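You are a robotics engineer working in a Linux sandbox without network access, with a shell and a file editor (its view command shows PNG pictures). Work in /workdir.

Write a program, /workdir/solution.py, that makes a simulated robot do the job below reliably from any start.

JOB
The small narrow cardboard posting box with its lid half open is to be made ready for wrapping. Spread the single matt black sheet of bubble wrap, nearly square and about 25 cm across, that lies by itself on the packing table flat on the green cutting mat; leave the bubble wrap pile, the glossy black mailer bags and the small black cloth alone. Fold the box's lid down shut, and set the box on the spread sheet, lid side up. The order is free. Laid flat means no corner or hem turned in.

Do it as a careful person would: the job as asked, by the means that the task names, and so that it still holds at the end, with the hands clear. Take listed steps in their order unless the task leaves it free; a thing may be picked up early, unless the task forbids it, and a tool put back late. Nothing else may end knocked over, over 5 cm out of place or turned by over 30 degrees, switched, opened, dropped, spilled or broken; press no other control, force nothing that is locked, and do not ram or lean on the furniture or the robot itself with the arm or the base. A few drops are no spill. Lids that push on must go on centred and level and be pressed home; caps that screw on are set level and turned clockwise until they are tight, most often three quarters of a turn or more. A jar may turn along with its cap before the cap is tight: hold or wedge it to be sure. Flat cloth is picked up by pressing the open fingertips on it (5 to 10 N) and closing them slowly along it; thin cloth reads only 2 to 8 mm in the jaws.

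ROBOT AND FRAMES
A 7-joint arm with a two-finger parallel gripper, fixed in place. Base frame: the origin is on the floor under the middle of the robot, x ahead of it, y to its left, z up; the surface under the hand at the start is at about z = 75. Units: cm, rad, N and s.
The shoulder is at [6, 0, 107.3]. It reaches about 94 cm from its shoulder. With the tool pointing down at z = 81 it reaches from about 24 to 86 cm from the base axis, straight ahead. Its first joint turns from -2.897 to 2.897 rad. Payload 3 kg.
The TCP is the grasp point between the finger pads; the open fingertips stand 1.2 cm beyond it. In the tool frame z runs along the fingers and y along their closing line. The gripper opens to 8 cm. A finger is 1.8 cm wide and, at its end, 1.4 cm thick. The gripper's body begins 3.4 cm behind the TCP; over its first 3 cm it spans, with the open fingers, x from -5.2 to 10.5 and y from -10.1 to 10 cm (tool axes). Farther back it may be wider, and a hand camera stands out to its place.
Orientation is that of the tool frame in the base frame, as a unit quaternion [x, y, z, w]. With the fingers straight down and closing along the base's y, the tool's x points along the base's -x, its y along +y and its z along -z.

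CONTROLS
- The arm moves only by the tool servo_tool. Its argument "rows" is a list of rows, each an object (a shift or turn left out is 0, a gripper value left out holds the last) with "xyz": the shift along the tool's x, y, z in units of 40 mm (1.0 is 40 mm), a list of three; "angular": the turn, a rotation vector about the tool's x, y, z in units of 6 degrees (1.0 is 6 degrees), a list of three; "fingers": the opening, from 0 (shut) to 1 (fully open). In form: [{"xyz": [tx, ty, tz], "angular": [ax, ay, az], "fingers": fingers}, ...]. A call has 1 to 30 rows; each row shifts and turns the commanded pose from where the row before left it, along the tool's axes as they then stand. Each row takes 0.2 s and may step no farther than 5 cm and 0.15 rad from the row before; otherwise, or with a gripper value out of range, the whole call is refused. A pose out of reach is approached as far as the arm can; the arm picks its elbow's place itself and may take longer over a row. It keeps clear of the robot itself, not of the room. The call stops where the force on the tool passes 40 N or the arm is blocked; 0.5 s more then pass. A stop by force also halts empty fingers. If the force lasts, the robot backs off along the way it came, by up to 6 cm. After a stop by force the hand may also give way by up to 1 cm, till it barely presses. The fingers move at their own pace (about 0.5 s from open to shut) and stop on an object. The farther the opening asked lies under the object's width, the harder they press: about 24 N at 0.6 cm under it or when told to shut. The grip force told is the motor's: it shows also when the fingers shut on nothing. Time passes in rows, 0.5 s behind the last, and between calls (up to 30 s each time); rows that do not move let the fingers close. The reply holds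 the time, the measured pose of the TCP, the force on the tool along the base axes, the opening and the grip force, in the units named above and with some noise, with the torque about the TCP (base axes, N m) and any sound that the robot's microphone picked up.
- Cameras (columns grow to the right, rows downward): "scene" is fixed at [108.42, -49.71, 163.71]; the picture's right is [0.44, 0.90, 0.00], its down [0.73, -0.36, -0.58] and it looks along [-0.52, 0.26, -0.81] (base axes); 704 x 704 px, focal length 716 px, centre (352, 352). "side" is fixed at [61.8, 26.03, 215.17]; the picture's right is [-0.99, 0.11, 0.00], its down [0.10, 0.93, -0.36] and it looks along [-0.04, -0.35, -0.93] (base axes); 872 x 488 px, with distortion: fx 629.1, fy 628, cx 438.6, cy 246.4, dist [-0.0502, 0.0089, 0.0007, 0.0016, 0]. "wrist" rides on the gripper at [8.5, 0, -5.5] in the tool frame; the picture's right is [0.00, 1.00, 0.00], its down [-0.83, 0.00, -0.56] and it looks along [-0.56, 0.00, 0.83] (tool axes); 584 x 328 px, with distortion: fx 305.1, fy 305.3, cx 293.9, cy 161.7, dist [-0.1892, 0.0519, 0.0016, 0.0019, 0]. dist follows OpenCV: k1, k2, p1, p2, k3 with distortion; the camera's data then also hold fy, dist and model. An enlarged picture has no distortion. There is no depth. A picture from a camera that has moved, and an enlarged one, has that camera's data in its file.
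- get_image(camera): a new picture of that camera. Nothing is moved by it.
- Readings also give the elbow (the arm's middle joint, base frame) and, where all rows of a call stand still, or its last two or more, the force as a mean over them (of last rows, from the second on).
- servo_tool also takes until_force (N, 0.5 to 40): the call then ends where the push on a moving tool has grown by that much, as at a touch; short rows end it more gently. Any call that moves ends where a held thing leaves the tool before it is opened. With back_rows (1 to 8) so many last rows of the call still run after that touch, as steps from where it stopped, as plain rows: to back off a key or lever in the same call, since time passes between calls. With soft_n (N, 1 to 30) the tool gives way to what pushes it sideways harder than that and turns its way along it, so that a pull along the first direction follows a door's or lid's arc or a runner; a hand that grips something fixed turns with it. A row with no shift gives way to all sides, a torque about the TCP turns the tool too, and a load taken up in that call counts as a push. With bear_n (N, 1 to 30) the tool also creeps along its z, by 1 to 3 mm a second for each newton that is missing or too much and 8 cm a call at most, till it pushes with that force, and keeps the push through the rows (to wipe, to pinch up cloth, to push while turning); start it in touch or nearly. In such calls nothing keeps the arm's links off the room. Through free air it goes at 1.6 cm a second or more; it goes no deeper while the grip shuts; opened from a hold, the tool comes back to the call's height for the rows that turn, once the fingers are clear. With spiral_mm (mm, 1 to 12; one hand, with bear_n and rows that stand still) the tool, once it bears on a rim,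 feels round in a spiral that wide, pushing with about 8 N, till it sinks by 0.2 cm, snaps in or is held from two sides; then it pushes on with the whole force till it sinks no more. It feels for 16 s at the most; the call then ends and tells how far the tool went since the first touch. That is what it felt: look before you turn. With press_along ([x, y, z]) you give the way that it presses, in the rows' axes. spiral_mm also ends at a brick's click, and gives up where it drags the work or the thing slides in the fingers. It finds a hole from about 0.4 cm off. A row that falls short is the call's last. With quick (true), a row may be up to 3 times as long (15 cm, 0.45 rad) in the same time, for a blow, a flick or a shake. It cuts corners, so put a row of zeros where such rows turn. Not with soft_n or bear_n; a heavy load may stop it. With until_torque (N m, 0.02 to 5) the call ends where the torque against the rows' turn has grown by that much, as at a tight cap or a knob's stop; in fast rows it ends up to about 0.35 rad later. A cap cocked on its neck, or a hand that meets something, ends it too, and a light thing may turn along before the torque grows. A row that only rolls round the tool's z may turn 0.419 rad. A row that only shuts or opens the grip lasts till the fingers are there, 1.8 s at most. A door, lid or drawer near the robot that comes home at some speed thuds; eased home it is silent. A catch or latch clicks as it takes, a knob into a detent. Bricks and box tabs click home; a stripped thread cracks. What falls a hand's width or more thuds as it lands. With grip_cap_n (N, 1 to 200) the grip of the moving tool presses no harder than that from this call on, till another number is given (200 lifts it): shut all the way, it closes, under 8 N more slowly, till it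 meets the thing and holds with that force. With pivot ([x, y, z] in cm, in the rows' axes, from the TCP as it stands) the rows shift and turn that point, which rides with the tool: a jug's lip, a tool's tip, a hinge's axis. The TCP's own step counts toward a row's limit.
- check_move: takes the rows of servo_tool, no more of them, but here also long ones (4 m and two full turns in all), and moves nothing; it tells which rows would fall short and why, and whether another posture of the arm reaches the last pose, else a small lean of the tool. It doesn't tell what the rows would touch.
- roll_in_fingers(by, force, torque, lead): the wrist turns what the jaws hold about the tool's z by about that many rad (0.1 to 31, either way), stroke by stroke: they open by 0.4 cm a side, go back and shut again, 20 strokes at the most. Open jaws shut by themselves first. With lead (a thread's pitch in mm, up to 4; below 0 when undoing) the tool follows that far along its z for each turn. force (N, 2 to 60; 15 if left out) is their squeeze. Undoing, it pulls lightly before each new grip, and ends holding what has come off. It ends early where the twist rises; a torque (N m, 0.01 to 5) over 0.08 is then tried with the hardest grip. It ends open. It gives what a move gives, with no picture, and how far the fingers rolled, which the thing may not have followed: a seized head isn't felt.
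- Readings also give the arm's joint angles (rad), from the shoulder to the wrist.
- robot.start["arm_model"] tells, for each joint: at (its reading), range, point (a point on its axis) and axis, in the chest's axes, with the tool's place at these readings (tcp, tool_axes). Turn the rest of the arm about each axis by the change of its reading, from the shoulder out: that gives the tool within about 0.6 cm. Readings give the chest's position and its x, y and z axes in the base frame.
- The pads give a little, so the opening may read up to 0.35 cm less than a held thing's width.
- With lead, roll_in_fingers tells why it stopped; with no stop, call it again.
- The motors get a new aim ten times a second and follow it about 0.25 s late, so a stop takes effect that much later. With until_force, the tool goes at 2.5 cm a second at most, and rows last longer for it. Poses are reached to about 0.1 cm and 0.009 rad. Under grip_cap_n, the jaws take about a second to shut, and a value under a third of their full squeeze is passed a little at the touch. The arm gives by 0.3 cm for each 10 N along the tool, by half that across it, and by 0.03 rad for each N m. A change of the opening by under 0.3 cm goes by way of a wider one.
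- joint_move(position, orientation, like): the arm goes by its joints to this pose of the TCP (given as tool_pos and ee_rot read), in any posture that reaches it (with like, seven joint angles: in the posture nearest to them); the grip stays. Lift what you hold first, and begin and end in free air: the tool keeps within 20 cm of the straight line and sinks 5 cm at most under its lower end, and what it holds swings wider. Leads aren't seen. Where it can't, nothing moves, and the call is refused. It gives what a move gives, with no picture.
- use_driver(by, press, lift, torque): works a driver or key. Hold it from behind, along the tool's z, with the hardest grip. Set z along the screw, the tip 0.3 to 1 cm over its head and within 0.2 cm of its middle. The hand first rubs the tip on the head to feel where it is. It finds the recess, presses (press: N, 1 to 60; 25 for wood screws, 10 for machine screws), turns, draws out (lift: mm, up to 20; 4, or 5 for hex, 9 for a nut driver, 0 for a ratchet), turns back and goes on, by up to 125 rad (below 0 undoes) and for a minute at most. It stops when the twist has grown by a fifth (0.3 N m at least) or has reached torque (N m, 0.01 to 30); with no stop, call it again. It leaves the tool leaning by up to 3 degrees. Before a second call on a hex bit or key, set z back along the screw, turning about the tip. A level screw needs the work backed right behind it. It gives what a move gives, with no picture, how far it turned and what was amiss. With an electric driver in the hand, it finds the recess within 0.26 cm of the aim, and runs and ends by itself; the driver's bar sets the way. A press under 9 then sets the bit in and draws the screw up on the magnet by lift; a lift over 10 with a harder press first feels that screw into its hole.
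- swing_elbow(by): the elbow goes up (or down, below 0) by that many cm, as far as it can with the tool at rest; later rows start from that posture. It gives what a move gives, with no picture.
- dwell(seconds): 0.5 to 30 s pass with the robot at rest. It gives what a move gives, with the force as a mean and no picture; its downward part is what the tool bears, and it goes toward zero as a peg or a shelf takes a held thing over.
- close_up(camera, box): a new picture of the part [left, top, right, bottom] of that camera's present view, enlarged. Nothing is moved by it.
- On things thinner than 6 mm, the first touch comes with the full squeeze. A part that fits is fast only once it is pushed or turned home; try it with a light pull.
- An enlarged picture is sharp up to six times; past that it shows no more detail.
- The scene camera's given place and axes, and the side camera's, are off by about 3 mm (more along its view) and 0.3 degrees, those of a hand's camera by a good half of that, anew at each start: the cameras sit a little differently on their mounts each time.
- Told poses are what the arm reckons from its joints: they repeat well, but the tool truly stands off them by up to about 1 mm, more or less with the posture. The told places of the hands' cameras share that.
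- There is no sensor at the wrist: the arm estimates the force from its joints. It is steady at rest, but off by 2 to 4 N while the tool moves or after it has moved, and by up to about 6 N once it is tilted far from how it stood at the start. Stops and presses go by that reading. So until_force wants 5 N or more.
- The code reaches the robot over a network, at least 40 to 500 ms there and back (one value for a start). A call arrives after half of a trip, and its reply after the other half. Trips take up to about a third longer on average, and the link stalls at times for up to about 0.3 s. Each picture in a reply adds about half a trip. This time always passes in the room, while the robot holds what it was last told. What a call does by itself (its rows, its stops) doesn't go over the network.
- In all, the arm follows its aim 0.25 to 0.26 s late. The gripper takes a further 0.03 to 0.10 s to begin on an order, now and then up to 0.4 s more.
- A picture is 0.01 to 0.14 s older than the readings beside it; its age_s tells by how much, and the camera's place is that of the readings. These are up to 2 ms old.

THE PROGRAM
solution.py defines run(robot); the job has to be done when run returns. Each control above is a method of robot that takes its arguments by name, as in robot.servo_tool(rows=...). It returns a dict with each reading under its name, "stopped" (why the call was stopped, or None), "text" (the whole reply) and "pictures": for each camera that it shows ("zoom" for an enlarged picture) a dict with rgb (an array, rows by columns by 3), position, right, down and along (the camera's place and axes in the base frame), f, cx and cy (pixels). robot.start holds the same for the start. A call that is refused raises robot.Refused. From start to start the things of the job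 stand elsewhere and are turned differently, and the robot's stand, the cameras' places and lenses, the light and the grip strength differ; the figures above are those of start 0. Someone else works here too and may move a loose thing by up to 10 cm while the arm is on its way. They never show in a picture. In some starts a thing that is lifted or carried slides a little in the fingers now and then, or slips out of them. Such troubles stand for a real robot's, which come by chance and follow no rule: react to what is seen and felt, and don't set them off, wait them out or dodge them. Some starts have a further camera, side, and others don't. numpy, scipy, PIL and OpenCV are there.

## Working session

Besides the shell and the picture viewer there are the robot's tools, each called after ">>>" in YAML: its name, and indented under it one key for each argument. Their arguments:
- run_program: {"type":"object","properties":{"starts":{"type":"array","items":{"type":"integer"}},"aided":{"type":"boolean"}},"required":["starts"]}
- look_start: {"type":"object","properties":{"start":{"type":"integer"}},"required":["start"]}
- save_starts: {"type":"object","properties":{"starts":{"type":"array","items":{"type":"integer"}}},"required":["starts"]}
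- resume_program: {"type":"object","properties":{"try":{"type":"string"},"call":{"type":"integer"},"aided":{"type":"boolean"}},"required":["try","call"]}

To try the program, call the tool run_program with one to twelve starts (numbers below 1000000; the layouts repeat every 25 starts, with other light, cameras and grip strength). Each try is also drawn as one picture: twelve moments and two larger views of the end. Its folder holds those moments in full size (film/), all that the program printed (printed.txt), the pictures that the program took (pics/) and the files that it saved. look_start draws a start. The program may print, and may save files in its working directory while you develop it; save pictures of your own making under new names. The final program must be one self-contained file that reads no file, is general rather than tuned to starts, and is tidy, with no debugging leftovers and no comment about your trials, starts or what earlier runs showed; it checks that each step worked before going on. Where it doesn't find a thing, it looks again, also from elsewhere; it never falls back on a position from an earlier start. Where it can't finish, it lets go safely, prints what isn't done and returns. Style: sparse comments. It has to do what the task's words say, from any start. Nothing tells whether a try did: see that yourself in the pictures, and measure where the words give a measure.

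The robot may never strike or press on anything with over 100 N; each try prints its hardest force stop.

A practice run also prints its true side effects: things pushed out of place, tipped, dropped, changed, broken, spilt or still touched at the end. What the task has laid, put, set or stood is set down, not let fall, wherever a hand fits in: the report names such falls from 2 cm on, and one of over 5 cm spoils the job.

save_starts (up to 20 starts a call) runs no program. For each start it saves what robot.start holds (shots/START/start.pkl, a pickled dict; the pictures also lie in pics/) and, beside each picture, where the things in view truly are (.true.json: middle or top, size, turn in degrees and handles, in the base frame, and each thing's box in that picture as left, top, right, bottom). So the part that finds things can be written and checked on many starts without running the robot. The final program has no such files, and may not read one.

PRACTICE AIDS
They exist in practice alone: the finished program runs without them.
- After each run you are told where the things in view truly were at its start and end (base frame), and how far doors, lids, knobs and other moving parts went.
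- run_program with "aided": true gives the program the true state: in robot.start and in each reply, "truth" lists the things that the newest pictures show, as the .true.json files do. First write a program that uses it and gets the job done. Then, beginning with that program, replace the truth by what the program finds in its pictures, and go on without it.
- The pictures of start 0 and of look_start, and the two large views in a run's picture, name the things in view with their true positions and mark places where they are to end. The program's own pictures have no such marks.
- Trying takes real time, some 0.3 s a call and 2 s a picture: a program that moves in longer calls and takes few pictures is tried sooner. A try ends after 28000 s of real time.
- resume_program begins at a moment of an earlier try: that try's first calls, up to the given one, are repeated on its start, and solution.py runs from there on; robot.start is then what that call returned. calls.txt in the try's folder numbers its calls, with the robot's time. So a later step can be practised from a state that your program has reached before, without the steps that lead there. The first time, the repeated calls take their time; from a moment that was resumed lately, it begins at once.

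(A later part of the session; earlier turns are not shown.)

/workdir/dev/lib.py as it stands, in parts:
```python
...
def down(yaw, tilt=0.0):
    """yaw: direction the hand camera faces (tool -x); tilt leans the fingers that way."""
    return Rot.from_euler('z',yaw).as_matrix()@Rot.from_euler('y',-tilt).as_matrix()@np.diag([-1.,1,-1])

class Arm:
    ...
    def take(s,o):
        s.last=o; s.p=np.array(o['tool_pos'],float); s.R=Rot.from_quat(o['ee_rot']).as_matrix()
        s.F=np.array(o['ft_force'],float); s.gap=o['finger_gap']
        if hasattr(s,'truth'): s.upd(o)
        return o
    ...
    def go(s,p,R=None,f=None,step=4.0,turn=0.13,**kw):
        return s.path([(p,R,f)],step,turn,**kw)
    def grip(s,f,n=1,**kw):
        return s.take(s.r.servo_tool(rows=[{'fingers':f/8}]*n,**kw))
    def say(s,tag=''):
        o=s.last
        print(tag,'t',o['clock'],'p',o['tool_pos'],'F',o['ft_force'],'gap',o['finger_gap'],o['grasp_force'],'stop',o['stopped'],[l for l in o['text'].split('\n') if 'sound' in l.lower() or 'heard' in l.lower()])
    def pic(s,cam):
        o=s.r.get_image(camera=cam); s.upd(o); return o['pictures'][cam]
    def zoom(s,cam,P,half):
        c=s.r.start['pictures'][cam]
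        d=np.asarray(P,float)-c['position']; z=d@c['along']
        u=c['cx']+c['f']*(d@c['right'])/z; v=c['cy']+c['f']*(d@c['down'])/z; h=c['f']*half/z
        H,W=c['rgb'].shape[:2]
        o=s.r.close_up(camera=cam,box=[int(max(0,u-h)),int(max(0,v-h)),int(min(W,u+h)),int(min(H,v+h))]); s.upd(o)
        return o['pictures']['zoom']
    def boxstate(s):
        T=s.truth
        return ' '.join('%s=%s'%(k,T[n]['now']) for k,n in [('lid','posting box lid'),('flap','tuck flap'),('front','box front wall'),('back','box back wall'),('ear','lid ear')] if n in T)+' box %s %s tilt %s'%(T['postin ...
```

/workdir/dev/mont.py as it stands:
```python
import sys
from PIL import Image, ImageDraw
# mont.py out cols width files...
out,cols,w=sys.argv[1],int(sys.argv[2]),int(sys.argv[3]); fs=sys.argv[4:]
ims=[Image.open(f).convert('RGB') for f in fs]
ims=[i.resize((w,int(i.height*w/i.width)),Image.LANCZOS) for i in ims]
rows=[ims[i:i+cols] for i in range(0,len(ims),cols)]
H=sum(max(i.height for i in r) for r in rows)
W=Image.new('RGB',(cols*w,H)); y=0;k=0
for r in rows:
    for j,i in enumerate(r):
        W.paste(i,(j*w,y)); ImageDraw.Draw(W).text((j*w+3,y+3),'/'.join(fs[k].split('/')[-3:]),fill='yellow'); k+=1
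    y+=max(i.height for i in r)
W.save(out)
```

>>> run_program:
  starts: [0]
  aided: true

```text
start 0: the program ran to its end; ended at 24 s after 24 calls; force stops 0; side effects: none; picture: runs/004_start0/film.png
truly, at the start (base frame, cm): bubble wrap sheet middle [41.0, 11.0, 75.2], its own corners [[53.7, 22.0, 75.2], [28.7, 22.5, 75.2], [28.3, 0.0, 75.2], [53.3, -0.5, 75.2]], 100% lying open; cutting mat top [77.0, -22.0, 75.2], turned 180.0 degrees; posting box lid middle [69.5, 5.2, 80.7], turned to 45.6 degrees (shut 90.0, open 0.0); posting box middle [69.5, 4.2, 75.1], turned -88.0 degrees; bubble wrap pile middle [26.2, -50.7, 75.1], turned 180.0 degrees; black mailer bag middle [29.7, -21.0, 77.0], its own corners [[39.4, -6.9, 77.0], [25.2, -4.4, 77.1], [19.8, -35.9, 77.0], [34.0, -38.4, 77.1]], 100% lying open; pink square glasses middle [55.8, -41.6, 76.8], turned -180.0 degrees; brown rectangular glasses middle [55.8, -36.8, 76.8], turned -180.0 degrees; black mailer bag middle [29.7, -20.6, 76.7], its own corners [[38.8, -6.0, 76.7], [24.4, -4.3, 76.7], [20.6, -36.0, 76.7], [34.9, -37.8, 76.8]], 100% lying open; black mailer pile middle [35.5, -21.0, 75.8], turned 173.0 degrees; smoky oval glasses middle [55.7, -46.5, 76.7], turned -180.0 degrees; clear plastic bag middle [48.2, -25.1, 76.1], its own corners [[47.5, -14.0, 76.1], [39.5, -18.2, 76.5], [49.1, -36.7, 76.1], [57.2, -32.5, 76.2]], 100% lying open; left temple arm middle [55.4, -42.4, 75.6], turned to 85.0 degrees (shut 85.0, open 0.0); right temple arm middle [56.4, -42.3, 76.2], turned to 87.7 degrees (shut 88.0, open 0.0); left temple arm middle [55.4, -37.3, 75.7], turned to 85.0 degrees (shut 85.0, open 0.0); right stock box middle [56.4, -46.7, 78.0], turned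 180.0 degrees
truly, at the end (base frame, cm): bubble wrap sheet middle [41.0, 11.0, 75.2], its own corners [[53.7, 22.0, 75.2], [28.7, 22.5, 75.2], [28.3, 0.0, 75.2], [53.3, -0.5, 75.2]], 100% lying open; cutting mat top [77.0, -22.0, 75.2], turned 180.0 degrees; posting box lid middle [69.5, 4.4, 78.7], turned to 90.0 degrees (shut 90.0, open 0.0); posting box middle [69.5, 4.3, 75.1], turned -88.0 degrees; tuck flap middle [69.6, 0.3, 78.3], turned to 16.4 degrees (shut 0.0, open 105.0); box back wall middle [69.4, 7.2, 76.9], turned to 90.0 degrees (shut 0.0, open 90.0); box front wall middle [69.6, 1.3, 76.8], turned to 90.0 degrees (shut 0.0, open 90.0); corner tab middle [61.4, 2.6, 76.9], turned to 90.0 degrees (shut 0.0, open 90.0); corner tab middle [77.6, 5.9, 76.9], turned to 90.0 degrees (shut 0.0, open 90.0); corner tab middle [77.7, 3.1, 76.9], turned to 90.0 degrees (shut 0.0, open 90.0); box far end wall middle [77.9, 4.5, 76.6], turned to 90.0 degrees (shut 0.0, open 90.0); cutting mat middle [73.5, -25.9, 75.1], turned 180.0 degrees; clear plastic bag middle [51.3, -21.1, 75.3], its own corners [[54.8, -10.5, 75.5], [45.7, -11.4, 75.1], [47.8, -32.3, 75.1], [57.0, -31.4, 75.5]], 100% lying open; clear plastic bag middle [48.5, -21.3, 75.8], its own corners [[50.9, -10.4, 75.9], [42.0, -12.3, 76.2], [46.2, -32.8, 75.3], [55.2, -30.9, 75.9]], 100% lying open; clear plastic bag middle [48.7, -21.6, 75.5], its own corners [[49.2, -10.4, 75.4], [40.8, -13.8, 76.4], [48.2, -33.2, 75.3], [56.7, -30.0, 75.9]], 100% lying open; corner tab middle [101.7, -14.1, 80.4], turned to 0.0 degrees (shut 0.0, open 90.0)
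truly, parts that move: posting box lid turns from 90 (shut) to 0 (open) degrees: 45.6 at the start, 45.6 to 90 on the way, 90 at the end; left temple arm turns from 85 (shut) to 0 (open) degrees: 85 at the start, 85 to 85 on the way, 85 at the end; right temple arm turns from 88 (shut) to 0 (open) degrees: 87.7 at the start, 87.7 to 87.7 on the way, 87.7 at the end; left temple arm turns from 85 (shut) to 0 (open) degrees: 85 at the start, 85 to 85 on the way, 85 at the end; lid ear turns from 0 (shut) to 90 (open) degrees: 90 at the start, 90 to 90 on the way, 90 at the end; corner tab turns from 0 (shut) to 90 (open) degrees: 90 at the start, 90 to 90 on the way, 90 at the end; box near end wall turns from 0 (shut) to 90 (open) degrees: 90 at the start, 90 to 90 on the way, 90 at the end; corner tab turns from 0 (shut) to 90 (open) degrees: 90 at the start, 90 to 90 on the way, 90 at the end
 t 5.2 p [69.51, 4.12, 86.9] F [-1.8, -1.4, -3.3] gap 0.0 18.6 stop None []
9 t 7.0 p [69.49, 4.21, 84.01] F [-0.4, -0.5, -0.5] gap 0.0 19.2 stop None []
lid=45.6 flap=90.0 front=90.0 back=90.0 ear=90.0 box [69.5, 4.2, 75.1] -88.0 tilt 0
8 t 8.3 p [69.51, 4.18, 83.03] F [-0.8, 0.6, 0.7] gap 0.0 18.9 stop None []
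lid=52.7 flap=90.0 front=90.0 back=90.0 ear=90.0 box [69.5, 4.2, 75.1] -88.0 tilt 0
7 t 9.7 p [69.51, 4.22, 81.99] F [0.0, 1.4, -0.3] gap 0.0 19.2 stop None []
lid=63.6 flap=90.0 front=90.0 back=90.0 ear=90.0 box [69.5, 4.2, 75.1] -88.0 tilt 0
6.5 t 10.8 p [69.52, 4.25, 81.49] F [-0.1, -0.3, -0.9] gap 0.0 19.1 stop None []
lid=70.2 flap=89.3 front=90.0 back=90.0 ear=90.0 box [69.5, 4.2, 75.1] -88.0 tilt 0
6 t 11.9 p [69.45, 4.12, 80.98] F [0.0, 0.0, -0.5] gap 0.0 18.4 stop None []
lid=76.8 flap=81.2 front=90.0 back=90.0 ear=90.0 box [69.5, 4.2, 75.1] -88.0 tilt 0
5.5 t 13.0 p [69.55, 4.26, 80.55] F [-0.1, -1.1, 1.1] gap 0.0 18.8 stop None []
lid=82.9 flap=67.9 front=90.0 back=90.0 ear=90.0 box [69.5, 4.3, 75.1] -88.0 tilt 0
5.2 t 14.1 p [69.41, 4.2, 80.21] F [-0.3, -0.2, 2.6] gap 0.0 19.0 stop None []
lid=87.5 flap=44.6 front=90.0 back=90.0 ear=90.0 box [69.4, 4.3, 75.1] -88.0 tilt 0
4.9 t 15.3 p [69.57, 4.17, 80.03] F [-1.4, -0.3, 4.9] gap 0.0 18.9 stop None ['heard: thud']
lid=90.0 flap=16.7 front=89.9 back=90.0 ear=90.0 box [69.5, 4.2, 75.1] -88.0 tilt 0
4.6 t 16.4 p [69.59, 4.17, 80.01] F [-2.4, -0.3, 11.2] gap 0.0 18.5 stop None []
lid=90.0 flap=16.6 front=89.9 back=90.0 ear=90.0 box [69.5, 4.2, 75.1] -88.0 tilt 0
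lid=90.0 flap=16.4 front=90.0 back=90.0 ear=90.0 box [69.5, 4.3, 75.1] -88.0 tilt 0
lid=90.0 flap=16.4 front=90.0 back=90.0 ear=90.0 box [69.5, 4.3, 75.1] -88.0 tilt 0
```

```bash
cd /workdir; ls runs/004_start0/pics/*zoom.png | tail -9 | xargs python3 dev/mont.py pics/m.png 3 450
```

```text
(no output)
```

View /workdir/pics/m.png

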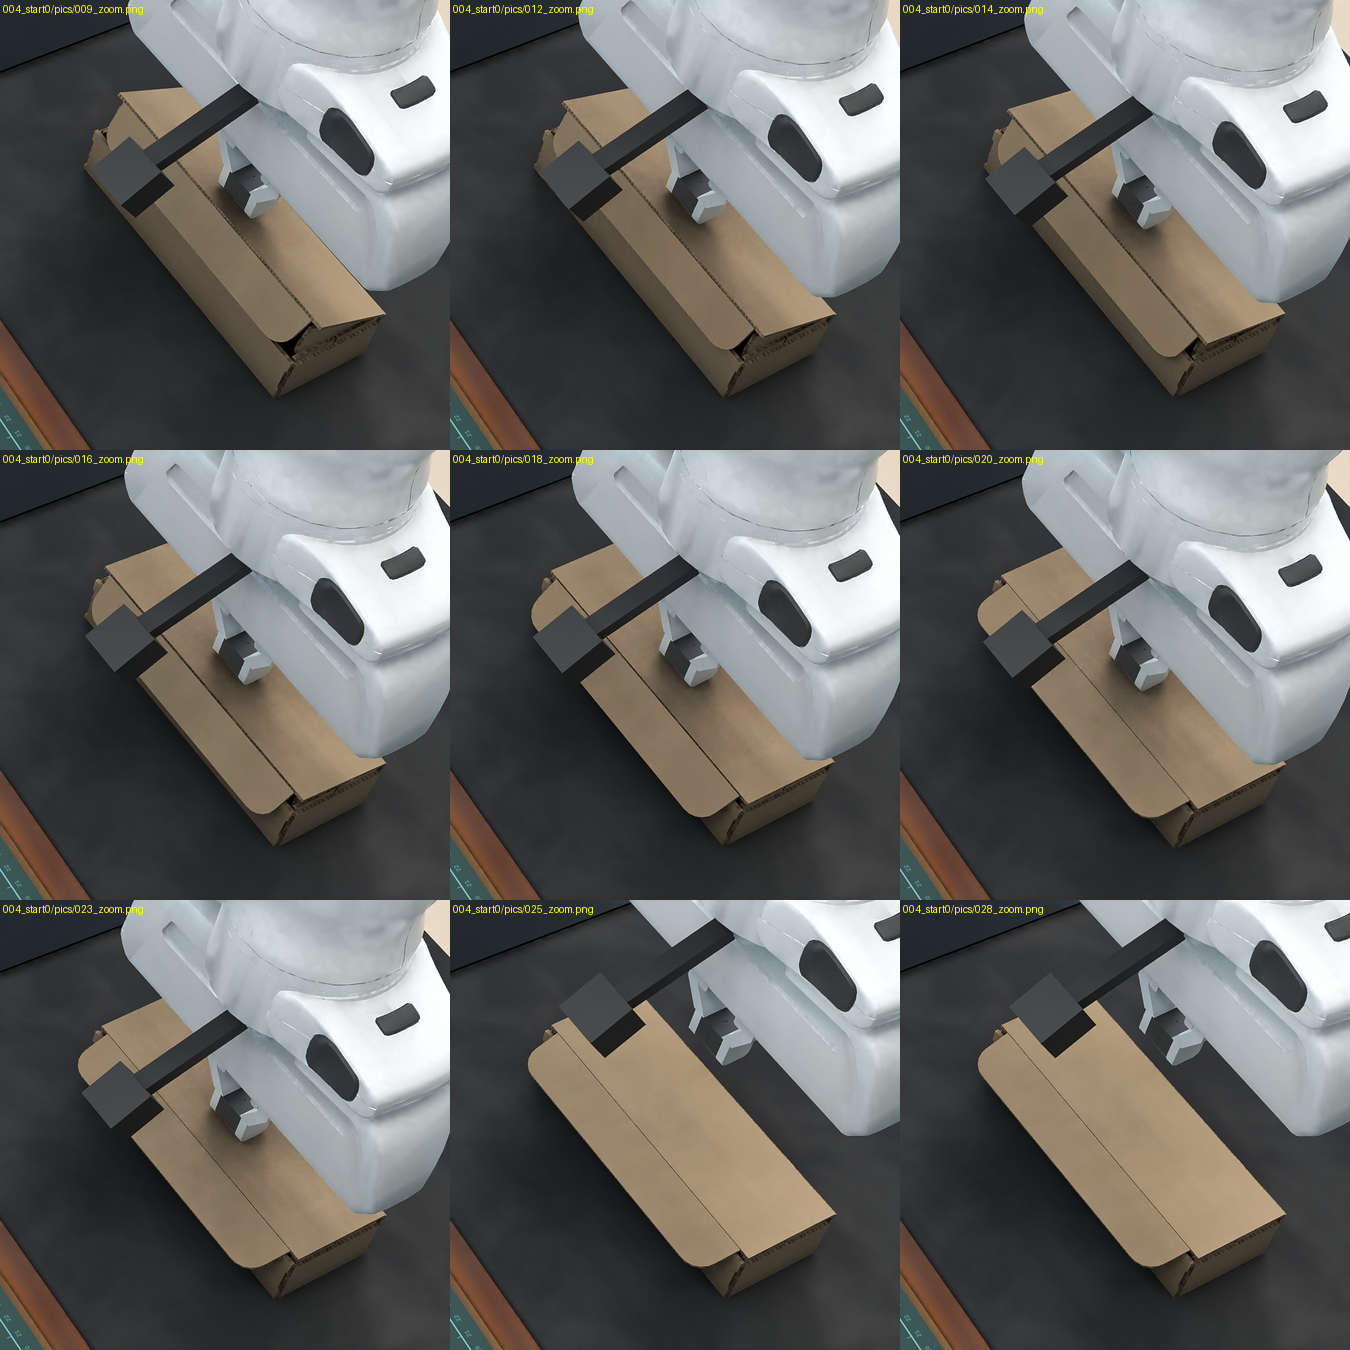

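```bash
cd /workdir; cat > dev/e3.py <<'E'
def run(robot):
    a=Arm(robot)
    b=a.truth['posting box']; c=np.array(b['centre']); c[2]=75; y=np.radians(b['yaw'])
    v=np.array([np.cos(y),np.sin(y),0]); z=np.array([0,0,1.]); u=np.cross(v,z)
    R0=down(y+np.pi/2)
    t=np.radians(28)
    R=Rot.from_rotvec(u*t).as_matrix()@R0
    ey=v*np.cos(t)+z*np.sin(t); eu=-v*np.sin(t)+z*np.cos(t)
    print(R[:,2],eu)
    def see(tag):
        a.zoom('scene',c+[0,0,3],12); a.pic('wrist'); a.say(tag); print(a.boxstate())
    a.go([50,0,100],R0,f=8)
    P=c+ey*1.75+eu*4.1
    a.go(P+eu*8,R); a.go(P+eu*3,R); a.go(P,R,step=1); see('in')
    for g in [7,6.6,6.2]:
        a.grip(g,3,grip_cap_n=4); see(g)
    a.grip(8,3); see('open')
    a.go(P+eu*8,R); see('up')
    a.go(c+z*13,R0,f=0,grip_cap_n=200)
    for h in [9,7.5,7,6.5,6,5.5,4.8]:
        a.go(c+0*v+z*h,R0,until_force=10); see(h)
    a.go(c+z*12,R0); see('end')
E
cat dev/lib.py dev/e3.py > solution.py
```

```text
(no output)
```

>>> run_program:
  starts: [0]
  aided: true

```text
start 0: the program ran to its end; ended at 33 s after 46 calls; force stops 0; side effects: none; picture: runs/005_start0/film.png
truly, at the start (base frame, cm): bubble wrap sheet middle [41.0, 11.0, 75.2], its own corners [[53.7, 22.0, 75.2], [28.7, 22.5, 75.2], [28.3, 0.0, 75.2], [53.3, -0.5, 75.2]], 100% lying open; cutting mat top [77.0, -22.0, 75.2], turned 180.0 degrees; posting box lid middle [69.5, 5.2, 80.7], turned to 45.6 degrees (shut 90.0, open 0.0); posting box middle [69.5, 4.2, 75.1], turned -88.0 degrees; bubble wrap pile middle [26.2, -50.7, 75.1], turned 180.0 degrees; black mailer bag middle [29.7, -21.0, 77.0], its own corners [[39.4, -6.9, 77.0], [25.2, -4.4, 77.1], [19.8, -35.9, 77.0], [34.0, -38.4, 77.1]], 100% lying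 open; pink square glasses middle [55.8, -41.6, 76.8], turned -180.0 degrees; brown rectangular glasses middle [55.8, -36.8, 76.8], turned -180.0 degrees; black mailer bag middle [29.7, -20.6, 76.7], its own corners [[38.8, -6.0, 76.7], [24.4, -4.3, 76.7], [20.6, -36.0, 76.7], [34.9, -37.8, 76.8]], 100% lying open; black mailer pile middle [35.5, -21.0, 75.8], turned 173.0 degrees; smoky oval glasses middle [55.7, -46.5, 76.7], turned -180.0 degrees; clear plastic bag middle [48.2, -25.1, 76.1], its own corners [[47.5, -14.0, 76.1], [39.5, -18.2, 76.5], [49.1, -36.7, 76.1], [57.2, -32.5, 76.2]], 100% lying open; left temple arm middle [55.4, -42.4, 75.6], turned to 85.0 degrees (shut 85.0, open 0.0); right temple arm middle [56.4, -42.3, 76.2], turned to 87.7 degrees (shut 88.0, open 0.0); left temple arm middle [55.4, -37.3, 75.7], turned to 85.0 degrees (shut 85.0, open 0.0); right stock box middle [56.4, -46.7, 78.0], turned 180.0 degrees
truly, at the end (base frame, cm): bubble wrap sheet middle [41.0, 11.0, 75.2], its own corners [[53.7, 22.0, 75.2], [28.7, 22.5, 75.2], [28.3, 0.0, 75.2], [53.3, -0.5, 75.2]], 100% lying open; cutting mat top [77.0, -22.0, 75.2], turned 180.0 degrees; posting box lid middle [69.5, 3.7, 78.7], turned to 90.0 degrees (shut 90.0, open 0.0); tuck flap middle [69.6, 1.2, 77.4], turned to 105.0 degrees (shut 0.0, open 105.0); box back wall middle [69.4, 6.5, 76.9], turned to 90.0 degrees (shut 0.0, open 90.0); box front wall middle [69.6, 0.6, 76.8], turned to 90.0 degrees (shut 0.0, open 90.0); corner tab middle [77.6, 5.2, 76.9], turned to 90.0 degrees (shut 0.0, open 90.0); corner tab middle [77.7, 2.5, 76.9], turned to 90.0 degrees (shut 0.0, open 90.0); corner tab middle [61.4, 1.9, 76.9], turned to 90.0 degrees (shut 0.0, open 90.0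); box far end wall middle [77.9, 3.9, 76.6], turned to 90.0 degrees (shut 0.0, open 90.0); box near end wall middle [61.1, 3.3, 76.6], turned to 90.0 degrees (shut 0.0, open 90.0); cutting mat middle [73.5, -25.9, 75.1], turned 180.0 degrees; clear plastic bag middle [51.3, -21.1, 75.3], its own corners [[54.8, -10.5, 75.5], [45.7, -11.4, 75.1], [47.8, -32.3, 75.1], [57.0, -31.4, 75.5]], 100% lying open; clear plastic bag middle [48.5, -21.3, 75.8], its own corners [[50.9, -10.4, 75.9], [42.0, -12.3, 76.2], [46.2, -32.8, 75.3], [55.2, -30.9, 75.9]], 100% lying open; clear plastic bag middle [48.7, -21.6, 75.5], its own corners [[49.2, -10.4, 75.4], [40.8, -13.8, 76.4], [48.2, -33.2, 75.3], [56.7, -30.0, 75.9]], 100% lying open; corner tab middle [101.7, -14.1, 80.4], turned to 0.0 degrees (shut 0.0, open 90.0)
truly, parts that move: posting box lid turns from 90 (shut) to 0 (open) degrees: 45.6 at the start, 45.6 to 90 on the way, 90 at the end; left temple arm turns from 85 (shut) to 0 (open) degrees: 85 at the start, 85 to 85 on the way, 85 at the end; right temple arm turns from 88 (shut) to 0 (open) degrees: 87.7 at the start, 87.7 to 87.7 on the way, 87.7 at the end; left temple arm turns from 85 (shut) to 0 (open) degrees: 85 at the start, 85 to 85 on the way, 85 at the end; lid ear turns from 0 (shut) to 90 (open) degrees: 90 at the start, 90 to 90 on the way, 90 at the end; corner tab turns from 0 (shut) to 90 (open) degrees: 90 at the start, 90 to 90 on the way, 90 at the end; box near end wall turns from 0 (shut) to 90 (open) degrees: 90 at the start, 90 to 90 on the way, 90 at the end; corner tab turns from 0 (shut) to 90 (open) degrees: 90 at the start, 90 to 90 on the way, 90 at the end
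[ 0.01638432 -0.46918557 -0.88294759] [-0.01638432  0.46918557  0.88294759]
in t 7.4 p [69.43, 4.59, 79.5] F [0.0, 1.1, 0.7] gap 7.99 0.1 stop None []
lid=45.6 flap=90.0 front=90.0 back=90.0 ear=90.0 box [69.5, 4.2, 75.1] -88.0 tilt 0
7 t 9.6 p [69.41, 4.6, 79.51] F [-0.1, 0.8, 0.6] gap 7.01 0.1 stop None []
lid=45.6 flap=95.6 front=90.0 back=89.5 ear=90.0 box [69.5, 4.1, 75.1] -88.0 tilt 0
6.6 t 12.0 p [69.41, 4.6, 79.51] F [-0.1, 0.7, 0.6] gap 6.6 0.1 stop None []
lid=45.8 flap=103.7 front=90.0 back=89.3 ear=90.0 box [69.5, 3.9, 75.1] -88.0 tilt 0
6.2 t 13.8 p [69.41, 4.6, 79.51] F [-0.1, 0.6, 0.8] gap 6.22 0.4 stop None []
lid=55.3 flap=105.0 front=90.0 back=84.2 ear=90.0 box [69.5, 3.4, 75.3] -88.0 tilt 4
open t 15.8 p [69.41, 4.6, 79.51] F [-0.1, 0.5, 0.7] gap 7.99 0.0 stop None []
lid=55.6 flap=105.0 front=90.0 back=86.3 ear=90.0 box [69.5, 3.4, 75.1] -88.0 tilt 0
up t 17.3 p [69.38, 8.34, 86.5] F [-0.7, -0.9, -2.1] gap 7.99 0.0 stop None []
lid=55.6 flap=105.0 front=90.0 back=86.3 ear=90.0 box [69.5, 3.4, 75.1] -88.0 tilt 0
9 t 21.7 p [69.52, 4.22, 84.05] F [1.9, 0.1, 0.4] gap 0.0 18.3 stop None []
lid=55.6 flap=105.0 front=90.0 back=86.3 ear=90.0 box [69.5, 3.4, 75.1] -88.0 tilt 0
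7.5 t 23.5 p [69.52, 4.17, 82.49] F [1.1, 0.7, 0.2] gap 0.0 17.1 stop None []
lid=60.9 flap=105.0 front=90.0 back=86.4 ear=90.0 box [69.5, 3.4, 75.1] -88.0 tilt 0
7 t 24.8 p [69.43, 4.21, 82.0] F [0.8, 0.5, -0.7] gap 0.0 17.5 stop None []
lid=66.4 flap=105.0 front=90.0 back=86.4 ear=90.0 box [69.5, 3.4, 75.1] -88.0 tilt 0
6.5 t 26.2 p [69.54, 4.11, 81.51] F [1.4, -0.8, -1.1] gap 0.0 17.7 stop None []
lid=72.6 flap=105.0 front=90.0 back=86.5 ear=90.0 box [69.5, 3.4, 75.1] -88.0 tilt 0
6 t 27.6 p [69.49, 4.32, 81.01] F [0.9, -1.0, -1.1] gap 0.0 17.9 stop None []
lid=78.8 flap=105.0 front=90.0 back=86.5 ear=90.0 box [69.5, 3.4, 75.1] -88.0 tilt 0
5.5 t 29.0 p [69.52, 4.14, 80.53] F [1.2, -0.6, -1.3] gap 0.0 17.7 stop None []
lid=84.8 flap=105.0 front=90.0 back=88.6 ear=90.0 box [69.5, 3.4, 75.1] -88.0 tilt 0
4.8 t 30.4 p [69.54, 4.25, 80.04] F [-1.5, -1.9, 5.2] gap 0.0 17.1 stop None ['heard: thud']
lid=90.0 flap=105.0 front=90.0 back=90.0 ear=90.0 box [69.5, 3.6, 75.1] -88.0 tilt 0
end t 32.0 p [69.47, 4.15, 86.65] F [1.0, -0.2, -0.5] gap 0.0 17.5 stop None []
lid=90.0 flap=105.0 front=90.0 back=90.0 ear=90.0 box [69.5, 3.6, 75.1] -88.0 tilt 0
```

```bash
cd /workdir; d=runs/005_start0/pics; Z=($(ls $d/*zoom.png)); W=($(ls $d/*wrist.png | tail -n +2)); python3 dev/mont.py pics/m.png 4 440 ${Z[0]} ${Z[2]} ${Z[3]} ${Z[-1]} ${W[0]} ${W[2]} ${W[3]} ${W[-1]}
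```

```text
(no output)
```

View /workdir/pics/m.png

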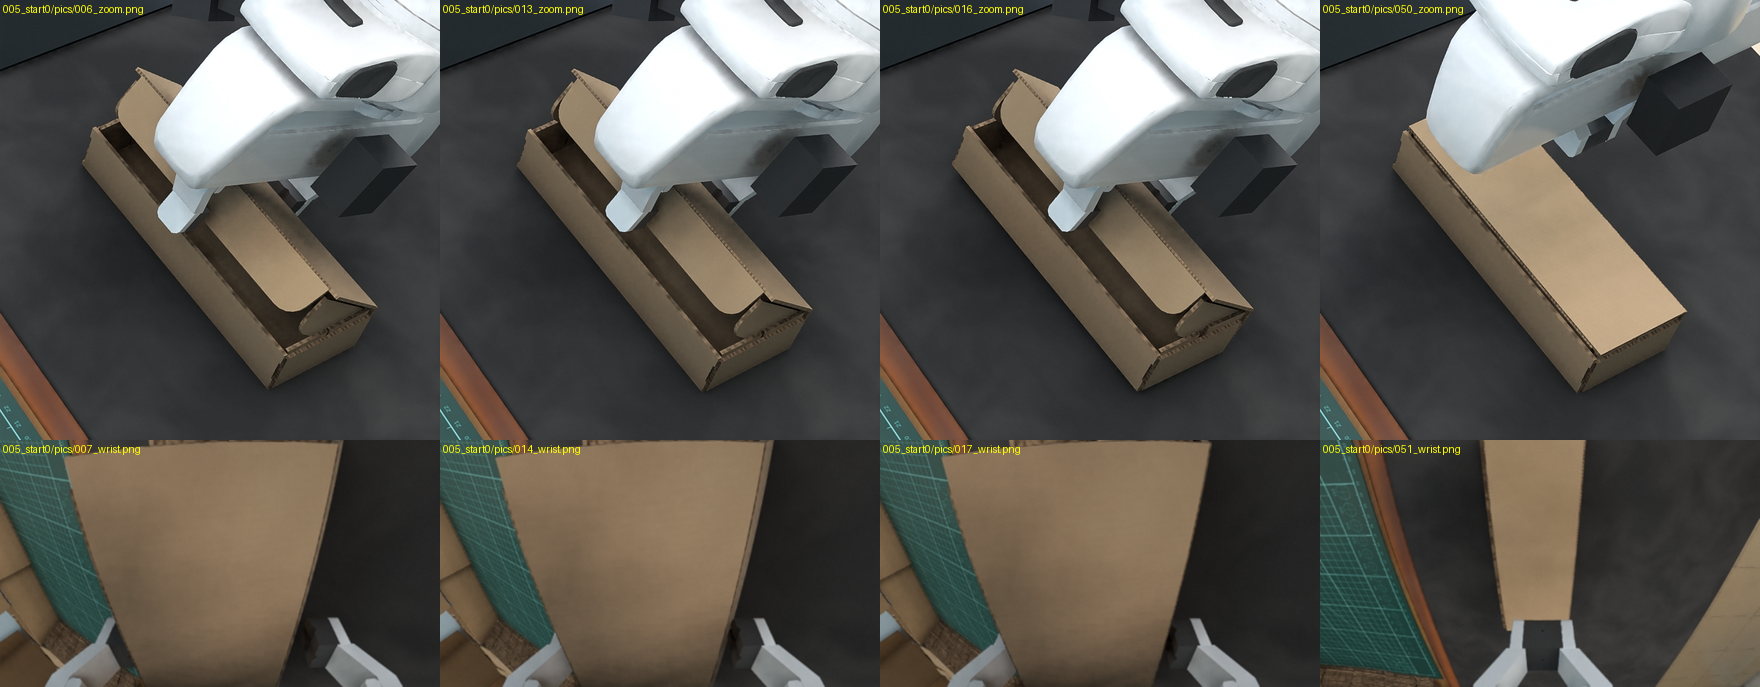

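```bash
cd /workdir; cat >> dev/lib.py <<'E'
    def sheetstate(s):
        t=s.truth['bubble wrap sheet']
        return 'sheet %s %s top %s open %s'%(t['centre'],t['own_corners'],t['top_z'],t['lies_open'])
    def pinch(s,P,R,w=5.0,n=7,rows=12):
        s.go([P[0],P[1],79],R,f=w)
        s.go([P[0],P[1],76.9],R,step=1); 
        s.go([P[0],P[1],75.8],R,step=0.3,until_force=5); s.say('touch')
        rr=[{'fingers':w/8}]*3+[{'fingers':w/8*(1-(i+1)/rows)} for i in range(rows)]+[{'fingers':0}]*2
        s.take(s.r.servo_tool(rows=rr,bear_n=n)); s.say('pinched')
E
cat > dev/e4.py <<'E'
def run(robot):
    a=Arm(robot)
    c=np.array(a.truth['bubble wrap sheet']['centre'])
    def see(tag):
        a.zoom('scene',c+[0,0,8],22); a.say(tag); print(a.sheetstate())
    R=down(0)
    a.go([41,11,95],R)
    a.pinch(c,R); see('p')
    for h in [80,86,95]:
        a.go([c[0],c[1],h],R,step=1.5); see(h)
    for h in [86,82,79,76.8]:
        a.go([c[0],c[1],h],R,step=1.5); see(h)
    a.grip(8,3); see('open')
    a.go([c[0],c[1],95],R); see('up')
E
cat dev/lib.py dev/e4.py > solution.py
```

```text
(no output)
```

>>> run_program:
  starts: [0]
  aided: true

```text
start 0: the program ran to its end; ended at 29 s after 24 calls; force stops 0; side effects: none; picture: runs/006_start0/film.png
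truly, at the start (base frame, cm): bubble wrap sheet middle [41.0, 11.0, 75.2], its own corners [[53.7, 22.0, 75.2], [28.7, 22.5, 75.2], [28.3, 0.0, 75.2], [53.3, -0.5, 75.2]], 100% lying open; cutting mat top [77.0, -22.0, 75.2], turned 180.0 degrees; posting box lid middle [69.5, 5.2, 80.7], turned to 45.6 degrees (shut 90.0, open 0.0); posting box middle [69.5, 4.2, 75.1], turned -88.0 degrees; bubble wrap pile middle [26.2, -50.7, 75.1], turned 180.0 degrees; black mailer bag middle [29.7, -21.0, 77.0], its own corners [[39.4, -6.9, 77.0], [25.2, -4.4, 77.1], [19.8, -35.9, 77.0], [34.0, -38.4, 77.1]], 100% lying open; pink square glasses middle [55.8, -41.6, 76.8], turned -180.0 degrees; brown rectangular glasses middle [55.8, -36.8, 76.8], turned -180.0 degrees; black mailer bag middle [29.7, -20.6, 76.7], its own corners [[38.8, -6.0, 76.7], [24.4, -4.3, 76.7], [20.6, -36.0, 76.7], [34.9, -37.8, 76.8]], 100% lying open; black mailer pile middle [35.5, -21.0, 75.8], turned 173.0 degrees; smoky oval glasses middle [55.7, -46.5, 76.7], turned -180.0 degrees; clear plastic bag middle [48.2, -25.1, 76.1], its own corners [[47.5, -14.0, 76.1], [39.5, -18.2, 76.5], [49.1, -36.7, 76.1], [57.2, -32.5, 76.2]], 100% lying open; left temple arm middle [55.4, -42.4, 75.6], turned to 85.0 degrees (shut 85.0, open 0.0); right temple arm middle [56.4, -42.3, 76.2], turned to 87.7 degrees (shut 88.0, open 0.0); left temple arm middle [55.4, -37.3, 75.7], turned to 85.0 degrees (shut 85.0, open 0.0); right stock box middle [56.4, -46.7, 78.0], turned 180.0 degrees
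truly, at the end (base frame, cm): bubble wrap sheet middle [41.1, 11.2, 75.9], its own corners [[54.2, 21.3, 75.8], [29.3, 22.8, 75.2], [27.9, 1.2, 75.7], [52.7, -0.4, 75.2]], 99% lying open; cutting mat top [77.0, -22.0, 75.2], turned 180.0 degrees; posting box lid middle [69.5, 5.2, 80.7], turned to 45.6 degrees (shut 90.0, open 0.0); posting box middle [69.5, 4.2, 75.1], turned -88.0 degrees; lid ear middle [61.6, 3.8, 79.4], turned to 90.0 degrees (shut 0.0, open 90.0); corner tab middle [61.3, 5.3, 76.9], turned to 90.0 degrees (shut 0.0, open 90.0); box near end wall middle [61.1, 3.9, 76.6], turned to 90.0 degrees (shut 0.0, open 90.0); corner tab middle [61.4, 2.6, 76.9], turned to 90.0 degrees (shut 0.0, open 90.0); tuck flap middle [69.6, 2.2, 81.7], turned to 90.0 degrees (shut 0.0, open 105.0); box back wall middle [69.4, 7.2, 76.9], turned to 90.0 degrees (shut 0.0, open 90.0); box front wall middle [69.6, 1.3, 76.8], turned to 90.0 degrees (shut 0.0, open 90.0); black mailer bag middle [29.7, -20.6, 76.7], its own corners [[38.8, -6.0, 76.7], [24.4, -4.3, 76.7], [20.6, -36.0, 76.7], [34.9, -37.8, 76.8]], 100% lying open; clear plastic bag middle [48.5, -21.3, 75.8], its own corners [[50.9, -10.4, 75.9], [42.0, -12.3, 76.2], [46.2, -32.8, 75.3], [55.2, -30.9, 75.9]], 100% lying open; black mailer pile middle [35.5, -21.0, 75.8], turned 173.0 degrees; black mailer bag middle [29.7, -21.0, 77.0], its own corners [[39.4, -6.9, 77.0], [25.2, -4.4, 77.1], [19.8, -35.9, 77.0], [34.0, -38.4, 77.1]], 100% lying open; clear plastic bag middle [48.7, -21.6, 75.5], its own corners [[49.2, -10.4, 75.4], [40.8, -13.8, 76.4], [48.2, -33.2, 75.3], [56.7, -30.0, 75.9]], 100% lying open
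truly, parts that move: posting box lid turns from 90 (shut) to 0 (open) degrees: 45.6 at the start, 45.6 to 45.6 on the way, 45.6 at the end; left temple arm turns from 85 (shut) to 0 (open) degrees: 85 at the start, 85 to 85 on the way, 85 at the end; right temple arm turns from 88 (shut) to 0 (open) degrees: 87.7 at the start, 87.7 to 87.7 on the way, 87.7 at the end; left temple arm turns from 85 (shut) to 0 (open) degrees: 85 at the start, 85 to 85 on the way, 85 at the end; lid ear turns from 0 (shut) to 90 (open) degrees: 90 at the start, 90 to 90 on the way, 90 at the end; corner tab turns from 0 (shut) to 90 (open) degrees: 90 at the start, 90 to 90 on the way, 90 at the end; box near end wall turns from 0 (shut) to 90 (open) degrees: 90 at the start, 90 to 90 on the way, 90 at the end; corner tab turns from 0 (shut) to 90 (open) degrees: 90 at the start, 90 to 90 on the way, 90 at the end
touch t 7.8 p [40.99, 10.97, 76.66] F [-0.9, -0.5, 3.3] gap 4.99 0.1 stop stopped in row 3: the force on the tool changed by as much as was asked; the commanded pose now lies on the row's line, as far along as the tool got []
pinched t 12.1 p [41.03, 11.02, 76.64] F [1.2, 0.7, 6.7] gap 0.5 15.3 stop None []
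p t 12.1 p [41.03, 11.02, 76.64] F [1.2, 0.7, 6.7] gap 0.5 15.3 stop None []
sheet [41.1, 11.1, 76.5] [[53.4, 20.5, 77.1], [29.2, 21.2, 75.7], [28.9, 1.6, 77.4], [53.0, 0.9, 75.7]] top 81.2 open 0.83
80 t 13.6 p [41.03, 10.97, 79.75] F [1.2, -0.2, 0.5] gap 0.5 15.2 stop None []
sheet [41.0, 11.0, 77.7] [[53.8, 20.3, 77.3], [29.3, 21.1, 75.5], [28.2, 1.9, 77.7], [52.5, 0.6, 75.4]] top 82.0 open 0.83
86 t 15.6 p [40.92, 11.05, 86.03] F [0.2, 0.7, -1.5] gap 0.5 14.9 stop None []
sheet [41.0, 11.1, 82.4] [[54.5, 18.2, 80.3], [30.4, 20.9, 78.6], [27.4, 4.0, 81.0], [51.4, 1.2, 78.4]] top 86.5 open 0.69
95 t 17.7 p [40.98, 10.97, 94.95] F [0.4, 0.4, -3.1] gap 0.5 15.3 stop None []
sheet [41.0, 11.0, 91.3] [[54.5, 18.0, 89.0], [30.4, 20.8, 87.5], [27.4, 3.9, 89.9], [51.4, 1.1, 87.1]] top 95.5 open 0.69
86 t 19.8 p [41.04, 10.99, 85.96] F [0.5, -0.4, -1.0] gap 0.5 15.5 stop None []
sheet [41.1, 11.0, 82.3] [[54.5, 18.2, 80.2], [30.3, 20.6, 78.4], [27.6, 3.6, 81.0], [51.6, 1.3, 78.2]] top 86.5 open 0.69
82 t 21.4 p [40.99, 10.97, 82.01] F [0.7, 1.9, -0.9] gap 0.5 15.4 stop None []
sheet [41.0, 11.0, 79.0] [[54.3, 19.1, 77.5], [29.8, 21.0, 75.9], [27.7, 2.9, 78.3], [51.9, 0.8, 75.6]] top 83.2 open 0.76
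79 t 22.9 p [40.96, 11.04, 78.97] F [1.7, -0.4, 0.9] gap 0.5 16.0 stop None []
sheet [41.0, 11.1, 77.1] [[54.1, 19.9, 76.5], [29.5, 21.5, 75.3], [27.7, 2.5, 76.8], [52.2, 0.3, 75.2]] top 81.5 open 0.85
76.8 t 24.2 p [41.06, 11.01, 76.91] F [1.5, 0.3, 1.3] gap 0.5 15.7 stop None []
sheet [41.1, 11.0, 76.3] [[54.1, 20.1, 76.5], [29.4, 21.5, 75.4], [27.9, 2.3, 76.8], [52.5, 0.2, 75.3]] top 81.0 open 0.86
open t 26.1 p [41.04, 11.0, 76.87] F [1.1, -0.1, 0.7] gap 7.99 0.1 stop None []
sheet [41.1, 11.2, 75.9] [[54.2, 21.3, 75.8], [29.3, 22.8, 75.2], [27.9, 1.2, 75.8], [52.7, -0.4, 75.2]] top 78.1 open 0.99
up t 28.4 p [40.84, 10.94, 94.95] F [-0.8, 0.7, -2.9] gap 7.99 0.1 stop None []
sheet [41.1, 11.2, 75.9] [[54.2, 21.3, 75.8], [29.3, 22.8, 75.2], [27.9, 1.2, 75.7], [52.7, -0.4, 75.2]] top 78.1 open 0.99
```

```bash
cd /workdir; d=runs/006_start0/pics; Z=($(ls $d/*zoom.png)); python3 dev/mont.py pics/m.png 3 520 ${Z[0]} ${Z[2]} ${Z[3]} ${Z[-3]} ${Z[-2]} ${Z[-1]}
```

```text
(no output)
```

View /workdir/pics/m.png

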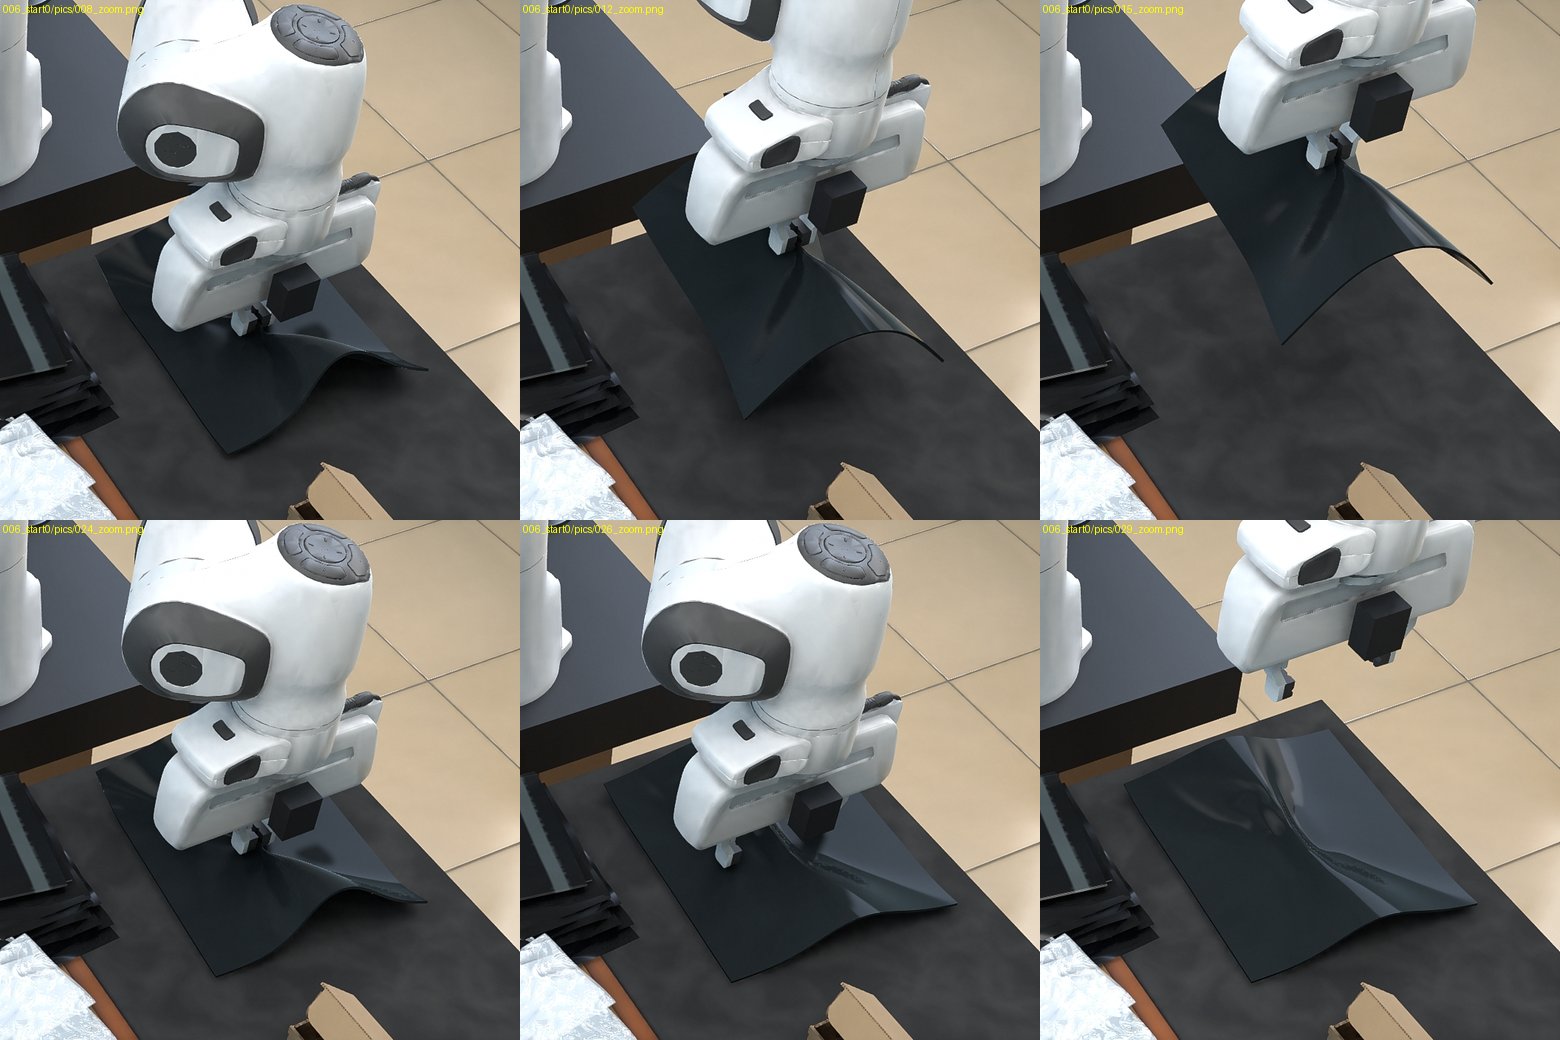

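```bash
cd /workdir; cat > dev/e5.py <<'E'
def run(robot):
    a=Arm(robot)
    c=np.array(a.truth['bubble wrap sheet']['centre'])
    def see(tag):
        a.zoom('scene',c+[0,0,4],20); a.say(tag); print(a.sheetstate())
    R=down(0)
    a.go([41,11,95],R)
    for w in [1.5,2.5,3.5]:
        print('W',w)
        a.pinch(c,R,w=w,rows=8); see('p')
        a.go([c[0],c[1],90],R,step=1.5); see('lifted')
        a.go([c[0],c[1],77],R,step=1.5)
        a.go([c[0],c[1],75.8],R,step=0.3,until_force=5); a.say('touch')
        rr=[{'fingers':0}]*2+[{'fingers':(i+1)/12} for i in range(12)]
        a.take(robot.servo_tool(rows=rr,bear_n=4)); see('open')
        a.go([c[0],c[1],90],R); see('up')
E
cat dev/lib.py dev/e5.py > solution.py
```

```text
(no output)
```

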